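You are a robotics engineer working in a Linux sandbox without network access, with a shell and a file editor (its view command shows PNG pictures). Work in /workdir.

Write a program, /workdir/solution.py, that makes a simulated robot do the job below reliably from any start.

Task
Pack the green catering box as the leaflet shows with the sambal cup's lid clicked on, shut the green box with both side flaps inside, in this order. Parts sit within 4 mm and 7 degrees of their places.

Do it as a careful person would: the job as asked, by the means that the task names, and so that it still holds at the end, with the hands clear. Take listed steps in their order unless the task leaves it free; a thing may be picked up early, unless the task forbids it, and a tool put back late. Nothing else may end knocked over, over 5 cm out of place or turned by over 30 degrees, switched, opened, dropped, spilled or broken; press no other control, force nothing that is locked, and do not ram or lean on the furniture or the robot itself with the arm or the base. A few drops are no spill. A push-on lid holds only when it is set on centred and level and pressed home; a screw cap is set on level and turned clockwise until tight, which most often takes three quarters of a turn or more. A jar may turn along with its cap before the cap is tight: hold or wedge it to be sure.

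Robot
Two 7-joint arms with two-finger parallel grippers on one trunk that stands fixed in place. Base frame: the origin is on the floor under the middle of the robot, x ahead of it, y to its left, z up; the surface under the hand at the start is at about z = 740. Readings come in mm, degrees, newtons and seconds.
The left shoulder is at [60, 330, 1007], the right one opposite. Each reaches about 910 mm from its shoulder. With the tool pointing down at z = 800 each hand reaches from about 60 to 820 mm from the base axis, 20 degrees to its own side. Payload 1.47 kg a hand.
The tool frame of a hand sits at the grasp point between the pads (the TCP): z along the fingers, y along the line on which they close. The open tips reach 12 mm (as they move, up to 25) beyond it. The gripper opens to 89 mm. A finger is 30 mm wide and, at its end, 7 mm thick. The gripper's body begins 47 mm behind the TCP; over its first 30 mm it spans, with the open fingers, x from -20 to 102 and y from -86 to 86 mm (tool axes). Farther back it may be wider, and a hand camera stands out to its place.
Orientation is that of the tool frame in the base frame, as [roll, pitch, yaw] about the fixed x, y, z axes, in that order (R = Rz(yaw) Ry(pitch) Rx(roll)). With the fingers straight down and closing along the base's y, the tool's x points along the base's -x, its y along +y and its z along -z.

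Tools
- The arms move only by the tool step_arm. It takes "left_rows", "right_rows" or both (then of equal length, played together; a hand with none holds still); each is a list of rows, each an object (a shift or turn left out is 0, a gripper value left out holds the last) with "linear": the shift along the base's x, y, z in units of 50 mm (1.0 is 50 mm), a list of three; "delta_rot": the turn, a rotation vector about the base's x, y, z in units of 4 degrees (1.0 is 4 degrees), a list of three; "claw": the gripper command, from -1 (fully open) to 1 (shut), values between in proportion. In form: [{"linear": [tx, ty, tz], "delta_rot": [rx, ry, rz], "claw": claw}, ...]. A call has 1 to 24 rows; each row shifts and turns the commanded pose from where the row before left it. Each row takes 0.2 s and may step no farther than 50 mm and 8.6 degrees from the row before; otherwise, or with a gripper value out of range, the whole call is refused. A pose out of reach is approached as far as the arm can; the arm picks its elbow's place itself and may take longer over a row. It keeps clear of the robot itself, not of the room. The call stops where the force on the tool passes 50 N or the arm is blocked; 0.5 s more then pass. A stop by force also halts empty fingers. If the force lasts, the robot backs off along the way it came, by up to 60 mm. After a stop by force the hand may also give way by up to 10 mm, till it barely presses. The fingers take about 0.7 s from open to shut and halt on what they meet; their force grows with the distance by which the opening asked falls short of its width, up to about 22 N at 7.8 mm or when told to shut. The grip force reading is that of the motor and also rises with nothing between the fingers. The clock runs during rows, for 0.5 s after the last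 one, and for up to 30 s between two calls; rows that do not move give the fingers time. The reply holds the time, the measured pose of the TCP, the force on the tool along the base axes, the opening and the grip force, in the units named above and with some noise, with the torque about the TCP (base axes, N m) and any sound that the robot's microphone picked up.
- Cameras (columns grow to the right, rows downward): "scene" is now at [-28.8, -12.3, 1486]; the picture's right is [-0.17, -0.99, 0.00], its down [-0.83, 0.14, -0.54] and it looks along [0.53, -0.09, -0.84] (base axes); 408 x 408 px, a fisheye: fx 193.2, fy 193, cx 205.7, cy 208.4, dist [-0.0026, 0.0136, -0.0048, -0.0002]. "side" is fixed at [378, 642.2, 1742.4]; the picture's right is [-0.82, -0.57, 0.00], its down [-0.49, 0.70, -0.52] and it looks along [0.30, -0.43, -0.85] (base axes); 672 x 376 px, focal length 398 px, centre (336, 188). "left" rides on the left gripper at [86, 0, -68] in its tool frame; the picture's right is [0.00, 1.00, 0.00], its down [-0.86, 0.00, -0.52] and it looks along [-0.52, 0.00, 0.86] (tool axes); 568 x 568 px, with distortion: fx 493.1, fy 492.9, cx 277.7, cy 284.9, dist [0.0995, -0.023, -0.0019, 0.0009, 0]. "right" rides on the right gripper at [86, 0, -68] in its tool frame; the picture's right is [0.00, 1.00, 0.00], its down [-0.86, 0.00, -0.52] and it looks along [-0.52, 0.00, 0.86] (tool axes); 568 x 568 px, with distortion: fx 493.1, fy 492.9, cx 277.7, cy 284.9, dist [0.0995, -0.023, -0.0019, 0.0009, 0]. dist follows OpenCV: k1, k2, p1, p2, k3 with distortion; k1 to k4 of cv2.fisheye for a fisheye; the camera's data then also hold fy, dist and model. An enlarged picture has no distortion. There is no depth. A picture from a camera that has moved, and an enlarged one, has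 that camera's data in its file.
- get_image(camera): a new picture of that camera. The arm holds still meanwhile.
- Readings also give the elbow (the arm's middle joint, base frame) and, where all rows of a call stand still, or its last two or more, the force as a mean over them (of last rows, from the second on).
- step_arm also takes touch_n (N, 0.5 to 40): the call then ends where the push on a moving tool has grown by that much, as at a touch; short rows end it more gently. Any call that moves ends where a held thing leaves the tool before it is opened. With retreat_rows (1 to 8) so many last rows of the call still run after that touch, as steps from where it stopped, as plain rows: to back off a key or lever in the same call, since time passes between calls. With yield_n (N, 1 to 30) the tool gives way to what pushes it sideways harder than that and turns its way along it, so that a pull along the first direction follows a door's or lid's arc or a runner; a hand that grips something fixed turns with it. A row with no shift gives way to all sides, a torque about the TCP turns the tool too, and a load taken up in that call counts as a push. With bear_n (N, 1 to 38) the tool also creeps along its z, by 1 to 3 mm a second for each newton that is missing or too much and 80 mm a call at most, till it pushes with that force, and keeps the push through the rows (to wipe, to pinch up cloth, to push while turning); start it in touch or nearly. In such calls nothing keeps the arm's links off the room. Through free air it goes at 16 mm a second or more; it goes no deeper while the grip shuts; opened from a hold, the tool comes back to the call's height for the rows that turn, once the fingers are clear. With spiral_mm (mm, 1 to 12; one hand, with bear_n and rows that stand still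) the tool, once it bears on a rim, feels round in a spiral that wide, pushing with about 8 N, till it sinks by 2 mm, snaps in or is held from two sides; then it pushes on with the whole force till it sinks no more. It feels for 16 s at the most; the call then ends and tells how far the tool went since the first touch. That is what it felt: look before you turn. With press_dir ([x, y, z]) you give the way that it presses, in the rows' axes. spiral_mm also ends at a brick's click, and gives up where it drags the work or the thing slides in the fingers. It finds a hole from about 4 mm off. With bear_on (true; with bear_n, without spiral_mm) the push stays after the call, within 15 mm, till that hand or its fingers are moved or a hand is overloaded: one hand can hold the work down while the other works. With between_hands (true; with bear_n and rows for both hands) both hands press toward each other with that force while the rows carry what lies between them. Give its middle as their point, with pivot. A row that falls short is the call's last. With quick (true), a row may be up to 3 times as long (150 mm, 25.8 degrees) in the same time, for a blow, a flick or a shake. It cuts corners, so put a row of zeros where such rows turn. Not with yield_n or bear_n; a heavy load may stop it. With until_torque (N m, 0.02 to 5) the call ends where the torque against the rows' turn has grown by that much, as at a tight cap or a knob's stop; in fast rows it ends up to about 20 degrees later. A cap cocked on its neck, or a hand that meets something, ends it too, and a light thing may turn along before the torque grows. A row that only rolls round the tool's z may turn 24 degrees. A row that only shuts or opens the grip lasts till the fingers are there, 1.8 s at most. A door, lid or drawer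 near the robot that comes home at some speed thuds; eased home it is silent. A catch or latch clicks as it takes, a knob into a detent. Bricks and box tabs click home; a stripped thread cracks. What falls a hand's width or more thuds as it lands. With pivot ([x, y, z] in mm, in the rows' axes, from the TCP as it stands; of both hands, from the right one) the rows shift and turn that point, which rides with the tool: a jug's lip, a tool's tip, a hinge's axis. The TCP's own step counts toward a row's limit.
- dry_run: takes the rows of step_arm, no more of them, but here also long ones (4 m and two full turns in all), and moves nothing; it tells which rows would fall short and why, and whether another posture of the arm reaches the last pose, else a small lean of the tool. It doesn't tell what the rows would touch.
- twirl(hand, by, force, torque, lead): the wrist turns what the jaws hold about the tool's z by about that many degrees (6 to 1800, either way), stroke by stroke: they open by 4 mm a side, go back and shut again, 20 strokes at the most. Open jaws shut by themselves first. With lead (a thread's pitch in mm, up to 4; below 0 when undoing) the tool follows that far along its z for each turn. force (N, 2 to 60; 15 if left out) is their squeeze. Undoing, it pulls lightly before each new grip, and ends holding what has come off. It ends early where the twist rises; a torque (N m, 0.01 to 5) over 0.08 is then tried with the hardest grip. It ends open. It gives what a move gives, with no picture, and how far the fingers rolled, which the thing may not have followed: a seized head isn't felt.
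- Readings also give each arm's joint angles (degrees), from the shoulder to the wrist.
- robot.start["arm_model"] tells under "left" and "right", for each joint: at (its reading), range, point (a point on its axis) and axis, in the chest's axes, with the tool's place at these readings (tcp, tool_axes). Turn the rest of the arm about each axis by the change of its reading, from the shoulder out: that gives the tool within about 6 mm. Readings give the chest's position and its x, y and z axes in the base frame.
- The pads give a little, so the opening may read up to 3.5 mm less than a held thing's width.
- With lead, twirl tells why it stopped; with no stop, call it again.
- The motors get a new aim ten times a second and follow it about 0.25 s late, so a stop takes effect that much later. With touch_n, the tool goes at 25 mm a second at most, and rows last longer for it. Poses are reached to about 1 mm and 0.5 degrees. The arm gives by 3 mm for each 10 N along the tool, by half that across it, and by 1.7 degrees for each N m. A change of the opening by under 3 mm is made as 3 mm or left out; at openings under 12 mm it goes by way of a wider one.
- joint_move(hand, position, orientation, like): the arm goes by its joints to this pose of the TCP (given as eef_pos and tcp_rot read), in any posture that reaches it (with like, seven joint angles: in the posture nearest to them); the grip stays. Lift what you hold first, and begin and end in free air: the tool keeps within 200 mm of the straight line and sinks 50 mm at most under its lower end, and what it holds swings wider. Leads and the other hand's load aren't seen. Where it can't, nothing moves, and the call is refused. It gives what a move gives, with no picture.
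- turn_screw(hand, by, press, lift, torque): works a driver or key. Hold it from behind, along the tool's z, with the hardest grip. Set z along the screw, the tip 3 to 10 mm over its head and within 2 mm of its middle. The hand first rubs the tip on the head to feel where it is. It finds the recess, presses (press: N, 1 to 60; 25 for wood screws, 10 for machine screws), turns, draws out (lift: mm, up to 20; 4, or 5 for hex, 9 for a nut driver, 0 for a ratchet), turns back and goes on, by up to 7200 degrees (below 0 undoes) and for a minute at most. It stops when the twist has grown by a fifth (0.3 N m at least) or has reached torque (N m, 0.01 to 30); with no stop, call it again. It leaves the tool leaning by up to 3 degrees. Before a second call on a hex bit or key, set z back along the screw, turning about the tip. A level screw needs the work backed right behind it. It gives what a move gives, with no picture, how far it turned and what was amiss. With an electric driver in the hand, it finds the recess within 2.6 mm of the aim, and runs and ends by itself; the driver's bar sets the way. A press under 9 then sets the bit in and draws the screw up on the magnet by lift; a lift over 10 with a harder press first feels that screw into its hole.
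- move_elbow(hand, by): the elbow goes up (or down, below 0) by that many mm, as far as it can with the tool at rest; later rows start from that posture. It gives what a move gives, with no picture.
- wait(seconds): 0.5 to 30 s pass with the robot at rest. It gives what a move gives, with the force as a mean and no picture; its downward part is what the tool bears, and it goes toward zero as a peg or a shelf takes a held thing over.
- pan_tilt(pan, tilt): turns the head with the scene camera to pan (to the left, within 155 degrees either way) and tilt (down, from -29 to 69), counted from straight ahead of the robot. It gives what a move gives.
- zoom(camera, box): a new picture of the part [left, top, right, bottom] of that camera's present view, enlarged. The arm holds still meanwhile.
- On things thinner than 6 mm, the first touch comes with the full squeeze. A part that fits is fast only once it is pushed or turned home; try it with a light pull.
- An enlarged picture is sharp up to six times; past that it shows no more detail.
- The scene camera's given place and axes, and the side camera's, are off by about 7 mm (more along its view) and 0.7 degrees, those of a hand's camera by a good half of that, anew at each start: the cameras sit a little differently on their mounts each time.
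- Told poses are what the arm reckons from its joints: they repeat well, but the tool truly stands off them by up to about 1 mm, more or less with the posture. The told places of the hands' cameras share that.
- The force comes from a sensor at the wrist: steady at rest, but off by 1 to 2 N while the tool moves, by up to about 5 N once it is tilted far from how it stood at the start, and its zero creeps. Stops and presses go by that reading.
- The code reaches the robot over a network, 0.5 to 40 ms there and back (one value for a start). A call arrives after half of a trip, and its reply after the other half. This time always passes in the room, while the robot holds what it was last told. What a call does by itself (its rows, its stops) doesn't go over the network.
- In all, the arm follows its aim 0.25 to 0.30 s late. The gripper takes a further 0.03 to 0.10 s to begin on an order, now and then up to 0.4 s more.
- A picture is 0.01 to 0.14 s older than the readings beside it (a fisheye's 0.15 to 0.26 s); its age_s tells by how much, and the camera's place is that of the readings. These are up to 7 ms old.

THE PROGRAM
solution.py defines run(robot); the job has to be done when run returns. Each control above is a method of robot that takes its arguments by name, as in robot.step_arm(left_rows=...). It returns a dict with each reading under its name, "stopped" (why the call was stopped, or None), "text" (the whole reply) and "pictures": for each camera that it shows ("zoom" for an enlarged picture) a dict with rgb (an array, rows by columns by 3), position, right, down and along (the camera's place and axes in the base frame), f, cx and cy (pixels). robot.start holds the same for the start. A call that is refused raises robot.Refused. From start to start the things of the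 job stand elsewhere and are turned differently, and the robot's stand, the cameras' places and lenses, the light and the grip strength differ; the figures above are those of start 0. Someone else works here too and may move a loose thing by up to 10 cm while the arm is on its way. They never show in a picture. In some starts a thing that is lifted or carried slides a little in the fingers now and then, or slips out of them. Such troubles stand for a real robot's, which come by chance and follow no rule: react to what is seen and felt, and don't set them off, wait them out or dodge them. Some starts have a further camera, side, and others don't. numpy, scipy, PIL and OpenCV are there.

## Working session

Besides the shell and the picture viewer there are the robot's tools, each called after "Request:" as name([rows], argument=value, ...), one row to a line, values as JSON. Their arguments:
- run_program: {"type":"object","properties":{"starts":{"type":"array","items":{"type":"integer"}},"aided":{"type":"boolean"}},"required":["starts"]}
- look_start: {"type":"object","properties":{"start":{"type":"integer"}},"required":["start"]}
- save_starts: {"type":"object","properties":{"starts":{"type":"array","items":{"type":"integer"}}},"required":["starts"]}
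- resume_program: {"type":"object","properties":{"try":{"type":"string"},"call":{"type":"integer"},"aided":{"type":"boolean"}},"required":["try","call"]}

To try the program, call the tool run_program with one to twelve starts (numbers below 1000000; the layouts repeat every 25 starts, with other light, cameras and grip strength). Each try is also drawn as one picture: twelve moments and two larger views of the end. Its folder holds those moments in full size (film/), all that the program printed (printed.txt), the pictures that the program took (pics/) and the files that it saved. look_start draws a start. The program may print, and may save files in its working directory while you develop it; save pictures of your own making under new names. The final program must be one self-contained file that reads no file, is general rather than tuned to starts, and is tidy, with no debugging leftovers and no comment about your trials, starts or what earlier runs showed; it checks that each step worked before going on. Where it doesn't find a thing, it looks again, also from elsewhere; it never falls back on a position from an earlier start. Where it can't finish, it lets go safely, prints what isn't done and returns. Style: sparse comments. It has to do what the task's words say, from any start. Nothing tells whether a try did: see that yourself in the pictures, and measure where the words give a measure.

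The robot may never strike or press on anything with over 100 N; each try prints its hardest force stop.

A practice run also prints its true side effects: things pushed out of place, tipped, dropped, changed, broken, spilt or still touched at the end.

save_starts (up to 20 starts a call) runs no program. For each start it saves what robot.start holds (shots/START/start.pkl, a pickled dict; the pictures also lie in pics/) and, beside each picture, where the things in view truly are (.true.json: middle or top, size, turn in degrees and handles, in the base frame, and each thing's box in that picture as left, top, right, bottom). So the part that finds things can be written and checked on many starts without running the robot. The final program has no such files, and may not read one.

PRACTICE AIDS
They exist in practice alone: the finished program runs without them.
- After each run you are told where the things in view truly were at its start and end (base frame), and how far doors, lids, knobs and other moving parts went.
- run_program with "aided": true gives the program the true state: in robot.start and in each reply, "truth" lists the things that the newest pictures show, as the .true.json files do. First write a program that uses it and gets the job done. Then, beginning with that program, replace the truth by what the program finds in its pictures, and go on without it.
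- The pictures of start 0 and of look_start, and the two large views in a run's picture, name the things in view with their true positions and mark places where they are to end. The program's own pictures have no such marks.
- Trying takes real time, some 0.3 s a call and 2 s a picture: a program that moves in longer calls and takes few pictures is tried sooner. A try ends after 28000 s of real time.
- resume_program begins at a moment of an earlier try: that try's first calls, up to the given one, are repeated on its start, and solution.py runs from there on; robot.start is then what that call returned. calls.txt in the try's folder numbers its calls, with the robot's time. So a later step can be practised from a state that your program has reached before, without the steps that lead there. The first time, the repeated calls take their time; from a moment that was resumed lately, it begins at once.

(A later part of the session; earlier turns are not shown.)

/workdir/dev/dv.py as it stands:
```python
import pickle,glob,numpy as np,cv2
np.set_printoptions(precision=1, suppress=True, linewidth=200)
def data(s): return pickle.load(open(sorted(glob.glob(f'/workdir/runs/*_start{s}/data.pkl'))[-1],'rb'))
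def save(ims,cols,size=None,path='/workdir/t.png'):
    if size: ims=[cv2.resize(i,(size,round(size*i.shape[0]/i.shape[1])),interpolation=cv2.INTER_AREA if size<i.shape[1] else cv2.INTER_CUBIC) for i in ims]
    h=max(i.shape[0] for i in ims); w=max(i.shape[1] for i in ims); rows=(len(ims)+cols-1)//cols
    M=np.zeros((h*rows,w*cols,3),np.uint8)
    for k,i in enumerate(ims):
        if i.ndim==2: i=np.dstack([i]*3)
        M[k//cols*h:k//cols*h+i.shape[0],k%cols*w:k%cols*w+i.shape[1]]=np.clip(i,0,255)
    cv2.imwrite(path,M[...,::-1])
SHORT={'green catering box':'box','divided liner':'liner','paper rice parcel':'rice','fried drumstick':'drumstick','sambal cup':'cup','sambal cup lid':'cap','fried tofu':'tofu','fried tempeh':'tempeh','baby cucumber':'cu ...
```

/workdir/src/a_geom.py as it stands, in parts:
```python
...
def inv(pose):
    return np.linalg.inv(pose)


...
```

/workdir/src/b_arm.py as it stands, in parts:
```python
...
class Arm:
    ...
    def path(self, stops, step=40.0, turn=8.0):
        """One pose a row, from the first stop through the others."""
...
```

View /workdir/t.png

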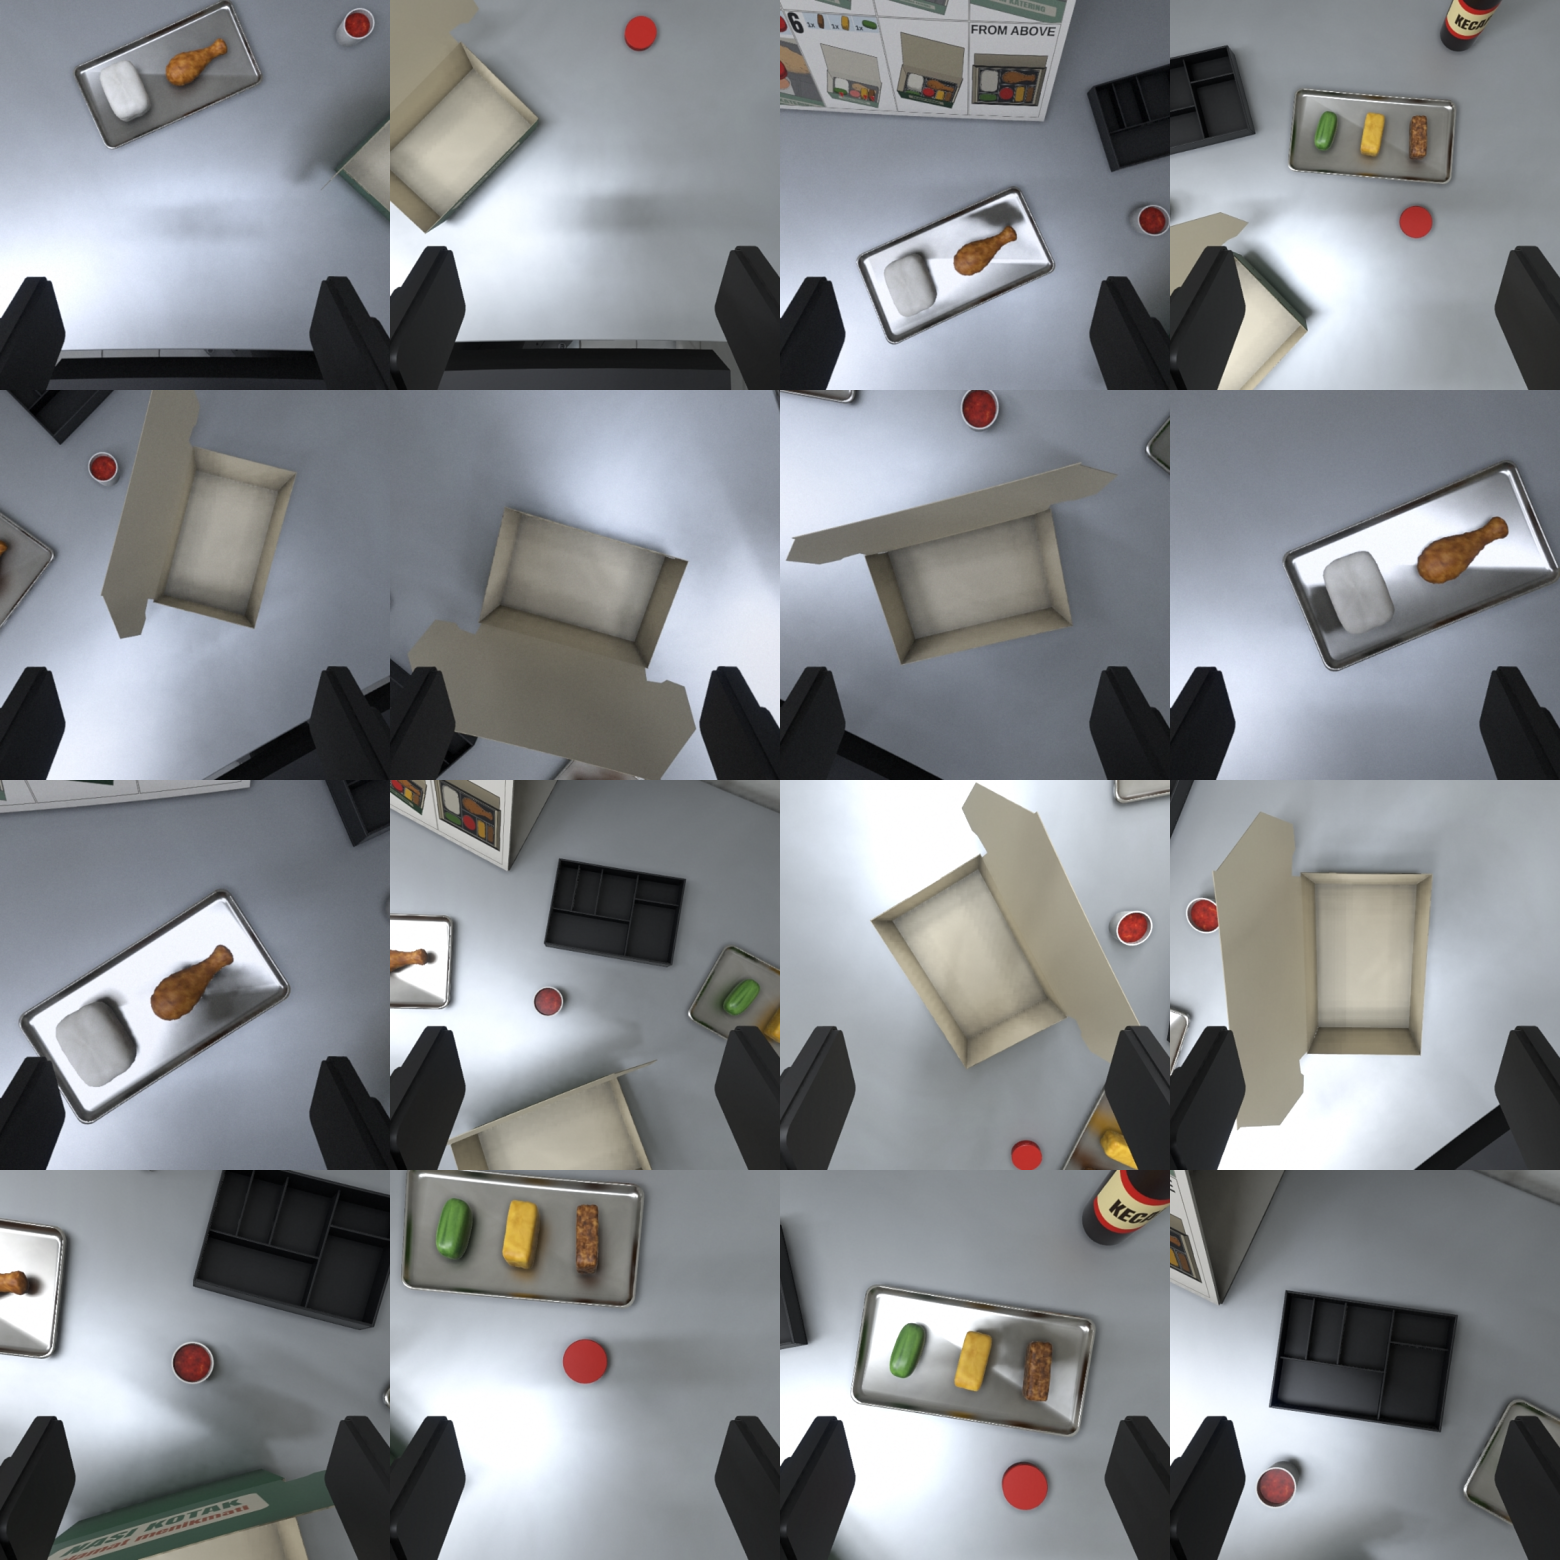

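Request:
run_program(starts=[0,2,5,8,10,15,17,18], aided=true)

```text
start 0: the program ran to its end; ended at 45 s after 31 calls; force stops 0; side effects: none; picture: runs/017_start0/film.png
truly, at the start (base frame, mm): green catering box middle [452.0, 110.0, 769.0], turned -27.0 degrees; divided liner middle [453.0, 334.0, 753.0], turned 92.0 degrees; paper rice parcel middle [698.0, 314.0, 764.0], turned -96.0 degrees; baby cucumber middle [607.0, -250.0, 756.0], turned -17.0 degrees; fried drumstick middle [686.0, 204.0, 760.0], turned -88.0 degrees; sambal cup middle [609.0, -98.0, 755.0], turned -180.0 degrees; fried tofu middle [599.0, -314.0, 758.0], turned -102.0 degrees; fried tempeh middle [591.0, -377.0, 760.0], turned -93.0 degrees; sambal cup lid middle [810.0, 30.0, 745.0], turned 100.0 degrees; lid side flap middle [381.0, 241.0, 856.0], turned to -0.0 degrees (shut 101.0, open 0.0); box lid middle [491.0, 186.0, 865.0], turned to -8.1 degrees (shut 97.0, open 0.0); lid side flap middle [600.0, 128.0, 856.0], turned to -0.0 degrees (shut 101.0, open 0.0); shallow steel dish middle [691.0, 249.0, 746.0], turned -96.0 degrees
truly, at the end (base frame, mm): green catering box middle [452.0, 110.0, 769.0], turned -27.0 degrees; divided liner middle [453.0, 334.0, 753.0], turned 92.0 degrees; paper rice parcel middle [698.0, 314.0, 764.0], turned -96.0 degrees; baby cucumber middle [607.0, -250.0, 756.0], turned -17.0 degrees; fried drumstick middle [686.0, 204.0, 760.0], turned -88.0 degrees; sambal cup middle [609.0, -98.0, 755.0], turned -180.0 degrees; fried tofu middle [599.0, -314.0, 758.0], turned -102.0 degrees; fried tempeh middle [591.0, -377.0, 760.0], turned -93.0 degrees; sambal cup lid middle [810.0, 30.0, 745.0], turned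 100.0 degrees; shallow steel dish middle [599.0, -314.0, 746.0], turned -97.0 degrees; lid side flap middle [381.0, 241.0, 856.0], turned to -0.0 degrees (shut 101.0, open 0.0); box lid middle [491.0, 186.0, 865.0], turned to -8.1 degrees (shut 97.0, open 0.0); sweet soy bottle middle [921.0, -400.0, 829.0], turned -90.0 degrees; lid side flap middle [600.0, 128.0, 856.0], turned to -0.0 degrees (shut 101.0, open 0.0)
truly, parts that move: lid side flap turns from 101 (shut) to 0 (open) degrees: -0 at the start, -0 to -0 on the way, -0 at the end; box lid turns from 97 (shut) to 0 (open) degrees: -8.1 at the start, -8.1 to -8.1 on the way, -8.1 at the end; lid side flap turns from 101 (shut) to 0 (open) degrees: -0 at the start, -0 to -0 on the way, -0 at the end
time 45.1 16

start 2: the program ran to its end; ended at 47 s after 31 calls; force stops 0; side effects: none; picture: runs/017_start2/film.png
truly, at the start (base frame, mm): green catering box middle [413.0, 93.0, 769.0], turned 41.0 degrees; divided liner middle [543.0, 384.0, 753.0], turned -62.0 degrees; paper rice parcel middle [736.0, 353.0, 764.0], turned -91.0 degrees; baby cucumber middle [648.0, -221.0, 756.0], turned -17.0 degrees; fried drumstick middle [735.0, 243.0, 760.0], turned -83.0 degrees; sambal cup middle [537.0, -82.0, 755.0], turned 150.0 degrees; fried tofu middle [640.0, -285.0, 758.0], turned -102.0 degrees; fried tempeh middle [633.0, -348.0, 760.0], turned -93.0 degrees; sambal cup lid middle [636.0, 93.0, 745.0], turned -65.0 degrees; lid side flap middle [451.0, 237.0, 856.0], turned to -0.0 degrees (shut 101.0, open 0.0); box lid middle [357.0, 158.0, 865.0], turned to -8.1 degrees (shut 97.0, open 0.0); lid side flap middle [265.0, 77.0, 856.0], turned to -0.0 degrees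 (shut 101.0, open 0.0); shallow steel dish middle [735.0, 288.0, 746.0], turned -91.0 degrees
truly, at the end (base frame, mm): green catering box middle [413.0, 93.0, 769.0], turned 41.0 degrees; divided liner middle [543.0, 384.0, 753.0], turned -62.0 degrees; paper rice parcel middle [736.0, 353.0, 764.0], turned -91.0 degrees; baby cucumber middle [648.0, -221.0, 756.0], turned -17.0 degrees; fried drumstick middle [735.0, 243.0, 760.0], turned -83.0 degrees; sambal cup middle [537.0, -82.0, 755.0], turned 150.0 degrees; fried tofu middle [640.0, -285.0, 758.0], turned -102.0 degrees; fried tempeh middle [633.0, -348.0, 760.0], turned -93.0 degrees; sambal cup lid middle [636.0, 93.0, 745.0], turned -65.0 degrees; shallow steel dish middle [640.0, -285.0, 746.0], turned -97.0 degrees; lid side flap middle [451.0, 237.0, 856.0], turned to -0.0 degrees (shut 101.0, open 0.0); box lid middle [357.0, 158.0, 865.0], turned to -8.1 degrees (shut 97.0, open 0.0); sweet soy bottle middle [921.0, -400.0, 829.0], turned -90.0 degrees; lid side flap middle [265.0, 77.0, 856.0], turned to -0.0 degrees (shut 101.0, open 0.0)
truly, parts that move: lid side flap turns from 101 (shut) to 0 (open) degrees: -0 at the start, -0 to -0 on the way, -0 at the end; box lid turns from 97 (shut) to 0 (open) degrees: -8.1 at the start, -8.1 to -8.1 on the way, -8.1 at the end; lid side flap turns from 101 (shut) to 0 (open) degrees: -0 at the start, -0 to -0 on the way, -0 at the end; lid side flap turns from 101 (shut) to 0 (open) degrees: -0 at the start, -0 to -0 on the way, -0 at the end
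time 47.2 16

start 5: the program ran to its end; ended at 33 s after 23 calls; force stops 0; side effects: none; picture: runs/017_start5/film.png
truly, at the start (base frame, mm): green catering box middle [720.0, 20.0, 769.0], turned 70.0 degrees; divided liner middle [444.0, 131.0, 753.0], turned -143.0 degrees; paper rice parcel middle [728.0, 373.0, 764.0], turned -89.0 degrees; baby cucumber middle [706.0, -190.0, 756.0], turned -10.0 degrees; fried drumstick middle [731.0, 263.0, 760.0], turned -81.0 degrees; sambal cup middle [645.0, -469.0, 755.0], turned -64.0 degrees; fried tofu middle [706.0, -255.0, 758.0], turned -95.0 degrees; fried tempeh middle [706.0, -318.0, 760.0], turned -86.0 degrees; sambal cup lid middle [470.0, -226.0, 745.0], turned -62.0 degrees; lid side flap middle [599.0, -67.0, 856.0], turned to -0.0 degrees (shut 101.0, open 0.0); box lid middle [639.0, 49.0, 865.0], turned to -8.1 degrees (shut 97.0, open 0.0); lid side flap middle [683.0, 164.0, 856.0], turned to -0.0 degrees (shut 101.0, open 0.0); shallow steel dish middle [706.0, -255.0, 746.0], turned -90.0 degrees
truly, at the end (base frame, mm): green catering box middle [720.0, 20.0, 769.0], turned 70.0 degrees; divided liner middle [444.0, 131.0, 753.0], turned -143.0 degrees; paper rice parcel middle [728.0, 373.0, 764.0], turned -89.0 degrees; baby cucumber middle [706.0, -190.0, 756.0], turned -10.0 degrees; fried drumstick middle [731.0, 263.0, 760.0], turned -81.0 degrees; sambal cup middle [645.0, -469.0, 755.0], turned -64.0 degrees; fried tofu middle [706.0, -255.0, 758.0], turned -95.0 degrees; fried tempeh middle [706.0, -318.0, 760.0], turned -86.0 degrees; sambal cup lid middle [470.0, -226.0, 745.0], turned -62.0 degrees; lid side flap middle [599.0, -67.0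, 856.0], turned to -0.0 degrees (shut 101.0, open 0.0); shallow steel dish middle [706.0, -255.0, 746.0], turned -90.0 degrees; box lid middle [639.0, 49.0, 865.0], turned to -8.1 degrees (shut 97.0, open 0.0); sweet soy bottle middle [921.0, -400.0, 829.0], turned -90.0 degrees; lid side flap middle [683.0, 164.0, 856.0], turned to -0.0 degrees (shut 101.0, open 0.0)
truly, parts that move: lid side flap turns from 101 (shut) to 0 (open) degrees: -0 at the start, -0 to -0 on the way, -0 at the end; box lid turns from 97 (shut) to 0 (open) degrees: -8.1 at the start, -8.1 to -8.1 on the way, -8.1 at the end; lid side flap turns from 101 (shut) to 0 (open) degrees: -0 at the start, -0 to -0 on the way, -0 at the end; lid side flap turns from 101 (shut) to 0 (open) degrees: -0 at the start, -0 to -0 on the way, -0 at the end
unreachable left [ 713.87282698  -14.19273313 1077.75860824]
unreachable left [ 742.40265405   46.54818901 1077.75860824]
unreachable right [ 712.22292789   53.85561102 1077.75860824]
unreachable right [ 743.66294753   -5.43128315 1077.75860824]
time 33.3 12

start 8: the program ran to its end; ended at 45 s after 31 calls; force stops 0; side effects: none; picture: runs/017_start8/film.png
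truly, at the start (base frame, mm): green catering box middle [566.0, -8.0, 769.0], turned 174.0 degrees; divided liner middle [543.0, 246.0, 753.0], turned 154.0 degrees; paper rice parcel middle [749.0, 313.0, 764.0], turned -92.0 degrees; baby cucumber middle [772.0, -201.0, 756.0], turned -5.0 degrees; fried drumstick middle [745.0, 203.0, 760.0], turned -84.0 degrees; sambal cup middle [546.0, -393.0, 755.0], turned -9.0 degrees; fried tofu middle [777.0, -266.0, 758.0], turned -90.0 degrees; fried tempeh middle [782.0, -329.0, 760.0], turned -81.0 degrees; sambal cup lid middle [843.0, -90.0, 745.0], turned 128.0 degrees; lid side flap middle [435.0, -79.0, 856.0], turned to -0.0 degrees (shut 101.0, open 0.0); box lid middle [557.0, -94.0, 865.0], turned to -8.1 degrees (shut 97.0, open 0.0)
truly, at the end (base frame, mm): green catering box middle [566.0, -8.0, 769.0], turned 174.0 degrees; divided liner middle [543.0, 246.0, 753.0], turned 154.0 degrees; paper rice parcel middle [749.0, 313.0, 764.0], turned -92.0 degrees; baby cucumber middle [772.0, -201.0, 756.0], turned -5.0 degrees; fried drumstick middle [745.0, 203.0, 760.0], turned -84.0 degrees; sambal cup middle [546.0, -393.0, 755.0], turned -9.0 degrees; fried tofu middle [777.0, -266.0, 758.0], turned -90.0 degrees; fried tempeh middle [782.0, -329.0, 760.0], turned -81.0 degrees; sambal cup lid middle [843.0, -90.0, 745.0], turned 128.0 degrees; lid side flap middle [680.0, -104.0, 856.0], turned to -0.0 degrees (shut 101.0, open 0.0); shallow steel dish middle [777.0, -266.0, 746.0], turned -85.0 degrees; box lid middle [557.0, -94.0, 865.0], turned to -8.1 degrees (shut 97.0, open 0.0); sweet soy bottle middle [971.0, -450.0, 829.0], turned -90.0 degrees; lid side flap middle [435.0, -79.0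, 856.0], turned to -0.0 degrees (shut 101.0, open 0.0)
truly, parts that move: lid side flap turns from 101 (shut) to 0 (open) degrees: -0 at the start, -0 to -0 on the way, -0 at the end; box lid turns from 97 (shut) to 0 (open) degrees: -8.1 at the start, -8.1 to -8.1 on the way, -8.1 at the end; lid side flap turns from 101 (shut) to 0 (open) degrees: -0 at the start, -0 to -0 on the way, -0 at the end; lid side flap turns from 101 (shut) to 0 (open) degrees: -0 at the start, -0 to -0 on the way, -0 at the end
time 45.0 16

start 10: the program ran to its end; ended at 37 s after 27 calls; force stops 0; side effects: none; picture: runs/017_start10/film.png
truly, at the start (base frame, mm): green catering box middle [661.0, -78.0, 769.0], turned 95.0 degrees; divided liner middle [422.0, -104.0, 753.0], turned 33.0 degrees; paper rice parcel middle [618.0, 313.0, 764.0], turned -62.0 degrees; baby cucumber middle [694.0, -317.0, 756.0], turned 9.0 degrees; fried drumstick middle [669.0, 216.0, 760.0], turned -54.0 degrees; sambal cup middle [500.0, -404.0, 755.0], turned -94.0 degrees; fried tofu middle [715.0, -379.0, 758.0], turned -76.0 degrees; fried tempeh middle [735.0, -438.0, 760.0], turned -67.0 degrees; sambal cup lid middle [522.0, -243.0, 745.0], turned -11.0 degrees; lid side flap middle [567.0, 37.0, 856.0], turned to -0.0 degrees (shut 101.0, open 0.0); box lid middle [575.0, -85.0, 865.0], turned to -8.1 degrees (shut 97.0, open 0.0); shallow steel dish middle [648.0, 256.0, 746.0], turned -62.0 degrees
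truly, at the end (base frame, mm): green catering box middle [661.0, -78.0, 769.0], turned 95.0 degrees; divided liner middle [422.0, -104.0, 753.0], turned 33.0 degrees; paper rice parcel middle [618.0, 313.0, 764.0], turned -62.0 degrees; baby cucumber middle [694.0, -317.0, 756.0], turned 9.0 degrees; fried drumstick middle [669.0, 216.0, 760.0], turned -54.0 degrees; sambal cup middle [500.0, -404.0, 755.0], turned -94.0 degrees; fried tofu middle [715.0, -379.0, 758.0], turned -76.0 degrees; fried tempeh middle [735.0, -438.0, 760.0], turned -67.0 degrees; sambal cup lid middle [522.0, -243.0, 745.0], turned -11.0 degrees; box lid middle [575.0, -85.0, 865.0], turned to -8.1 degrees (shut 97.0, open 0.0); lid side flap middle [588.0, -207.0, 856.0], turned to -0.0 degrees (shut 101.0, open 0.0); lid side flap middle [567.0, 37.0, 856.0], turned to -0.0 degrees (shut 101.0, open 0.0)
truly, parts that move: lid side flap turns from 101 (shut) to 0 (open) degrees: -0 at the start, -0 to -0 on the way, -0 at the end; box lid turns from 97 (shut) to 0 (open) degrees: -8.1 at the start, -8.1 to -8.1 on the way, -8.1 at the end; lid side flap turns from 101 (shut) to 0 (open) degrees: -0 at the start, -0 to -0 on the way, -0 at the end; lid side flap turns from 101 (shut) to 0 (open) degrees: -0 at the start, -0 to -0 on the way, -0 at the end
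unreachable left [ 649.59497808 -110.81174673 1077.75860824]
unreachable left [ 687.28291208  -55.28670475 1077.75860824]
time 36.6 14

start 15: the program ran to its end; ended at 44 s after 29 calls; force stops 0; side effects: none; picture: runs/017_start15/film.png
truly, at the start (base frame, mm): green catering box middle [494.0, -38.0, 769.0], turned -119.0 degrees; divided liner middle [518.0, 256.0, 753.0], turned 32.0 degrees; paper rice parcel middle [730.0, 398.0, 764.0], turned -87.0 degrees; baby cucumber middle [820.0, -64.0, 756.0], turned 10.0 degrees; fried drumstick middle [736.0, 288.0, 760.0], turned -79.0 degrees; sambal cup middle [368.0, -259.0, 755.0], turned 60.0 degrees; fried tofu middle [843.0, -125.0, 758.0], turned -75.0 degrees; fried tempeh middle [865.0, -184.0, 760.0], turned -66.0 degrees; sambal cup lid middle [502.0, -385.0, 745.0], turned 175.0 degrees; lid side flap middle [509.0, -186.0, 856.0], turned to -0.0 degrees (shut 101.0, open 0.0); lid side flap middle [627.0, 29.0, 856.0], turned to -0.0 degrees (shut 101.0, open 0.0); box lid middle [570.0, -79.0, 865.0], turned to -8.1 degrees (shut 97.0, open 0.0)
truly, at the end (base frame, mm): green catering box middle [494.0, -38.0, 769.0], turned -119.0 degrees; divided liner middle [518.0, 256.0, 753.0], turned 32.0 degrees; paper rice parcel middle [730.0, 398.0, 764.0], turned -87.0 degrees; baby cucumber middle [820.0, -64.0, 756.0], turned 10.0 degrees; fried drumstick middle [736.0, 288.0, 760.0], turned -79.0 degrees; sambal cup middle [368.0, -259.0, 755.0], turned 60.0 degrees; fried tofu middle [843.0, -125.0, 758.0], turned -75.0 degrees; fried tempeh middle [865.0, -184.0, 760.0], turned -66.0 degrees; sambal cup lid middle [502.0, -385.0, 745.0], turned 175.0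 degrees; shallow steel dish middle [843.0, -125.0, 746.0], turned -70.0 degrees; box lid middle [570.0, -79.0, 865.0], turned to -8.1 degrees (shut 97.0, open 0.0); lid side flap middle [627.0, 29.0, 856.0], turned to -0.0 degrees (shut 101.0, open 0.0); lid side flap middle [509.0, -186.0, 856.0], turned to -0.0 degrees (shut 101.0, open 0.0); sweet soy bottle middle [921.0, -400.0, 829.0], turned -90.0 degrees
truly, parts that move: lid side flap turns from 101 (shut) to 0 (open) degrees: -0 at the start, -0 to -0 on the way, -0 at the end; lid side flap turns from 101 (shut) to 0 (open) degrees: -0 at the start, -0 to -0 on the way, -0 at the end; box lid turns from 97 (shut) to 0 (open) degrees: -8.1 at the start, -8.1 to -8.1 on the way, -8.1 at the end; lid side flap turns from 101 (shut) to 0 (open) degrees: -0 at the start, -0 to -0 on the way, -0 at the end
unreachable right [ 257.14334359 -284.53520773  955.4664407 ]
time 44.1 15

start 17: the program ran to its end; ended at 48 s after 31 calls; force stops 0; side effects: none; picture: runs/017_start17/film.png
truly, at the start (base frame, mm): green catering box middle [392.0, -38.0, 769.0], turned 171.0 degrees; divided liner middle [424.0, 204.0, 753.0], turned -125.0 degrees; paper rice parcel middle [705.0, 269.0, 764.0], turned -103.0 degrees; baby cucumber middle [707.0, -245.0, 756.0], turned 28.0 degrees; fried drumstick middle [681.0, 162.0, 760.0], turned -95.0 degrees; sambal cup middle [654.0, -86.0, 755.0], turned -58.0 degrees; fried tofu middle [747.0, -296.0, 758.0], turned -57.0 degrees; fried tempeh middle [785.0, -345.0, 760.0], turned -48.0 degrees; sambal cup lid middle [506.0, -320.0, 745.0], turned -144.0 degrees; lid side flap middle [500.0, -141.0, 856.0], turned to -0.0 degrees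 (shut 101.0, open 0.0); box lid middle [378.0, -123.0, 865.0], turned to -8.1 degrees (shut 97.0, open 0.0); shallow steel dish middle [747.0, -296.0, 746.0], turned -52.0 degrees; lid side flap middle [257.0, -101.0, 856.0], turned to -0.0 degrees (shut 101.0, open 0.0); shallow steel dish middle [690.0, 206.0, 746.0], turned -103.0 degrees
truly, at the end (base frame, mm): green catering box middle [392.0, -38.0, 769.0], turned 171.0 degrees; divided liner middle [424.0, 204.0, 753.0], turned -125.0 degrees; paper rice parcel middle [705.0, 269.0, 764.0], turned -103.0 degrees; baby cucumber middle [707.0, -245.0, 756.0], turned 28.0 degrees; fried drumstick middle [681.0, 162.0, 760.0], turned -95.0 degrees; sambal cup middle [654.0, -86.0, 755.0], turned -58.0 degrees; fried tofu middle [747.0, -296.0, 758.0], turned -57.0 degrees; fried tempeh middle [785.0, -345.0, 760.0], turned -48.0 degrees; sambal cup lid middle [506.0, -320.0, 745.0], turned -144.0 degrees; shallow steel dish middle [747.0, -296.0, 746.0], turned -52.0 degrees; lid side flap middle [500.0, -141.0, 856.0], turned to -0.0 degrees (shut 101.0, open 0.0); sweet soy bottle middle [921.0, -450.0, 829.0], turned -90.0 degrees; box lid middle [378.0, -123.0, 865.0], turned to -8.1 degrees (shut 97.0, open 0.0)
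truly, parts that move: lid side flap turns from 101 (shut) to 0 (open) degrees: -0 at the start, -0 to -0 on the way, -0 at the end; box lid turns from 97 (shut) to 0 (open) degrees: -8.1 at the start, -8.1 to -8.1 on the way, -8.1 at the end; lid side flap turns from 101 (shut) to 0 (open) degrees: -0 at the start, -0 to -0 on the way, -0 at the end; lid side flap turns from 101 (shut) to 0 (open) degrees: -0 at the start, -0 to -0 on the way, -0 at the end
time 47.5 16

start 18: the program ran to its end; ended at 45 s after 31 calls; force stops 0; side effects: none; picture: runs/017_start18/film.png
truly, at the start (base frame, mm): green catering box middle [492.0, -158.0, 769.0], turned -38.0 degrees; divided liner middle [755.0, -47.0, 753.0], turned 169.0 degrees; paper rice parcel middle [652.0, 316.0, 764.0], turned -79.0 degrees; baby cucumber middle [830.0, -215.0, 756.0], turned -18.0 degrees; fried drumstick middle [673.0, 208.0, 760.0], turned -71.0 degrees; sambal cup middle [583.0, -383.0, 755.0], turned 115.0 degrees; fried tofu middle [821.0, -280.0, 758.0], turned -103.0 degrees; fried tempeh middle [813.0, -342.0, 760.0], turned -94.0 degrees; sambal cup lid middle [455.0, -324.0, 745.0], turned -120.0 degrees; box lid middle [546.0, -90.0, 865.0], turned to -8.1 degrees (shut 97.0, open 0.0); lid side flap middle [640.0, -168.0, 856.0], turned to -0.0 degrees (shut 101.0, open 0.0); lid side flap middle [448.0, -15.0, 856.0], turned to -0.0 degrees (shut 101.0, open 0.0); shallow steel dish middle [664.0, 252.0, 746.0], turned -79.0 degrees; shallow steel dish middle [821.0, -280.0, 746.0], turned -98.0 degrees
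truly, at the end (base frame, mm): green catering box middle [492.0, -158.0, 769.0], turned -38.0 degrees; divided liner middle [755.0, -47.0, 753.0], turned 169.0 degrees; paper rice parcel middle [652.0, 316.0, 764.0], turned -79.0 degrees; baby cucumber middle [830.0, -215.0, 756.0], turned -18.0 degrees; fried drumstick middle [673.0, 208.0, 760.0], turned -71.0 degrees; sambal cup middle [583.0, -383.0, 755.0], turned 115.0 degrees; fried tofu middle [821.0, -280.0, 758.0], turned -103.0 degrees; fried tempeh middle [813.0, -342.0, 760.0], turned -94.0 degrees; sambal cup lid middle [455.0, -324.0, 745.0], turned -120.0 degrees; lid side flap middle [640.0, -168.0, 856.0], turned to -0.0 degrees (shut 101.0, open 0.0); box lid middle [546.0, -90.0, 865.0], turned to -8.1 degrees (shut 97.0, open 0.0); lid side flap middle [448.0, -15.0, 856.0], turned to -0.0 degrees (shut 101.0, open 0.0); shallow steel dish middle [821.0, -280.0, 746.0], turned -98.0 degrees; leaflet middle [895.0, 262.0, 873.0], turned -93.0 degrees; shallow steel dish middle [664.0, 252.0, 746.0], turned -79.0 degrees
truly, parts that move: box lid turns from 97 (shut) to 0 (open) degrees: -8.1 at the start, -8.1 to -8.1 on the way, -8.1 at the end; lid side flap turns from 101 (shut) to 0 (open) degrees: -0 at the start, -0 to -0 on the way, -0 at the end; lid side flap turns from 101 (shut) to 0 (open) degrees: -0 at the start, -0 to -0 on the way, -0 at the end
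time 45.4 16
```

```bash
cd /workdir
python3 - <<'E'
import sys; sys.path.insert(0,'/workdir/dev')
from dv import *
ims=[]
for k in (0,1,2,5,8,10,14,15,17,18):
    d=data(k); S={(s['tag'],s['hand'][0]):s for s in d['shots']}
    ims+=[S['survey1','l']['pic']['rgb'],S['paper rice parcel','l']['pic']['rgb'],S['survey1','r']['pic']['rgb']]
save(ims,6,262)
E
```

```text
(no output)
```

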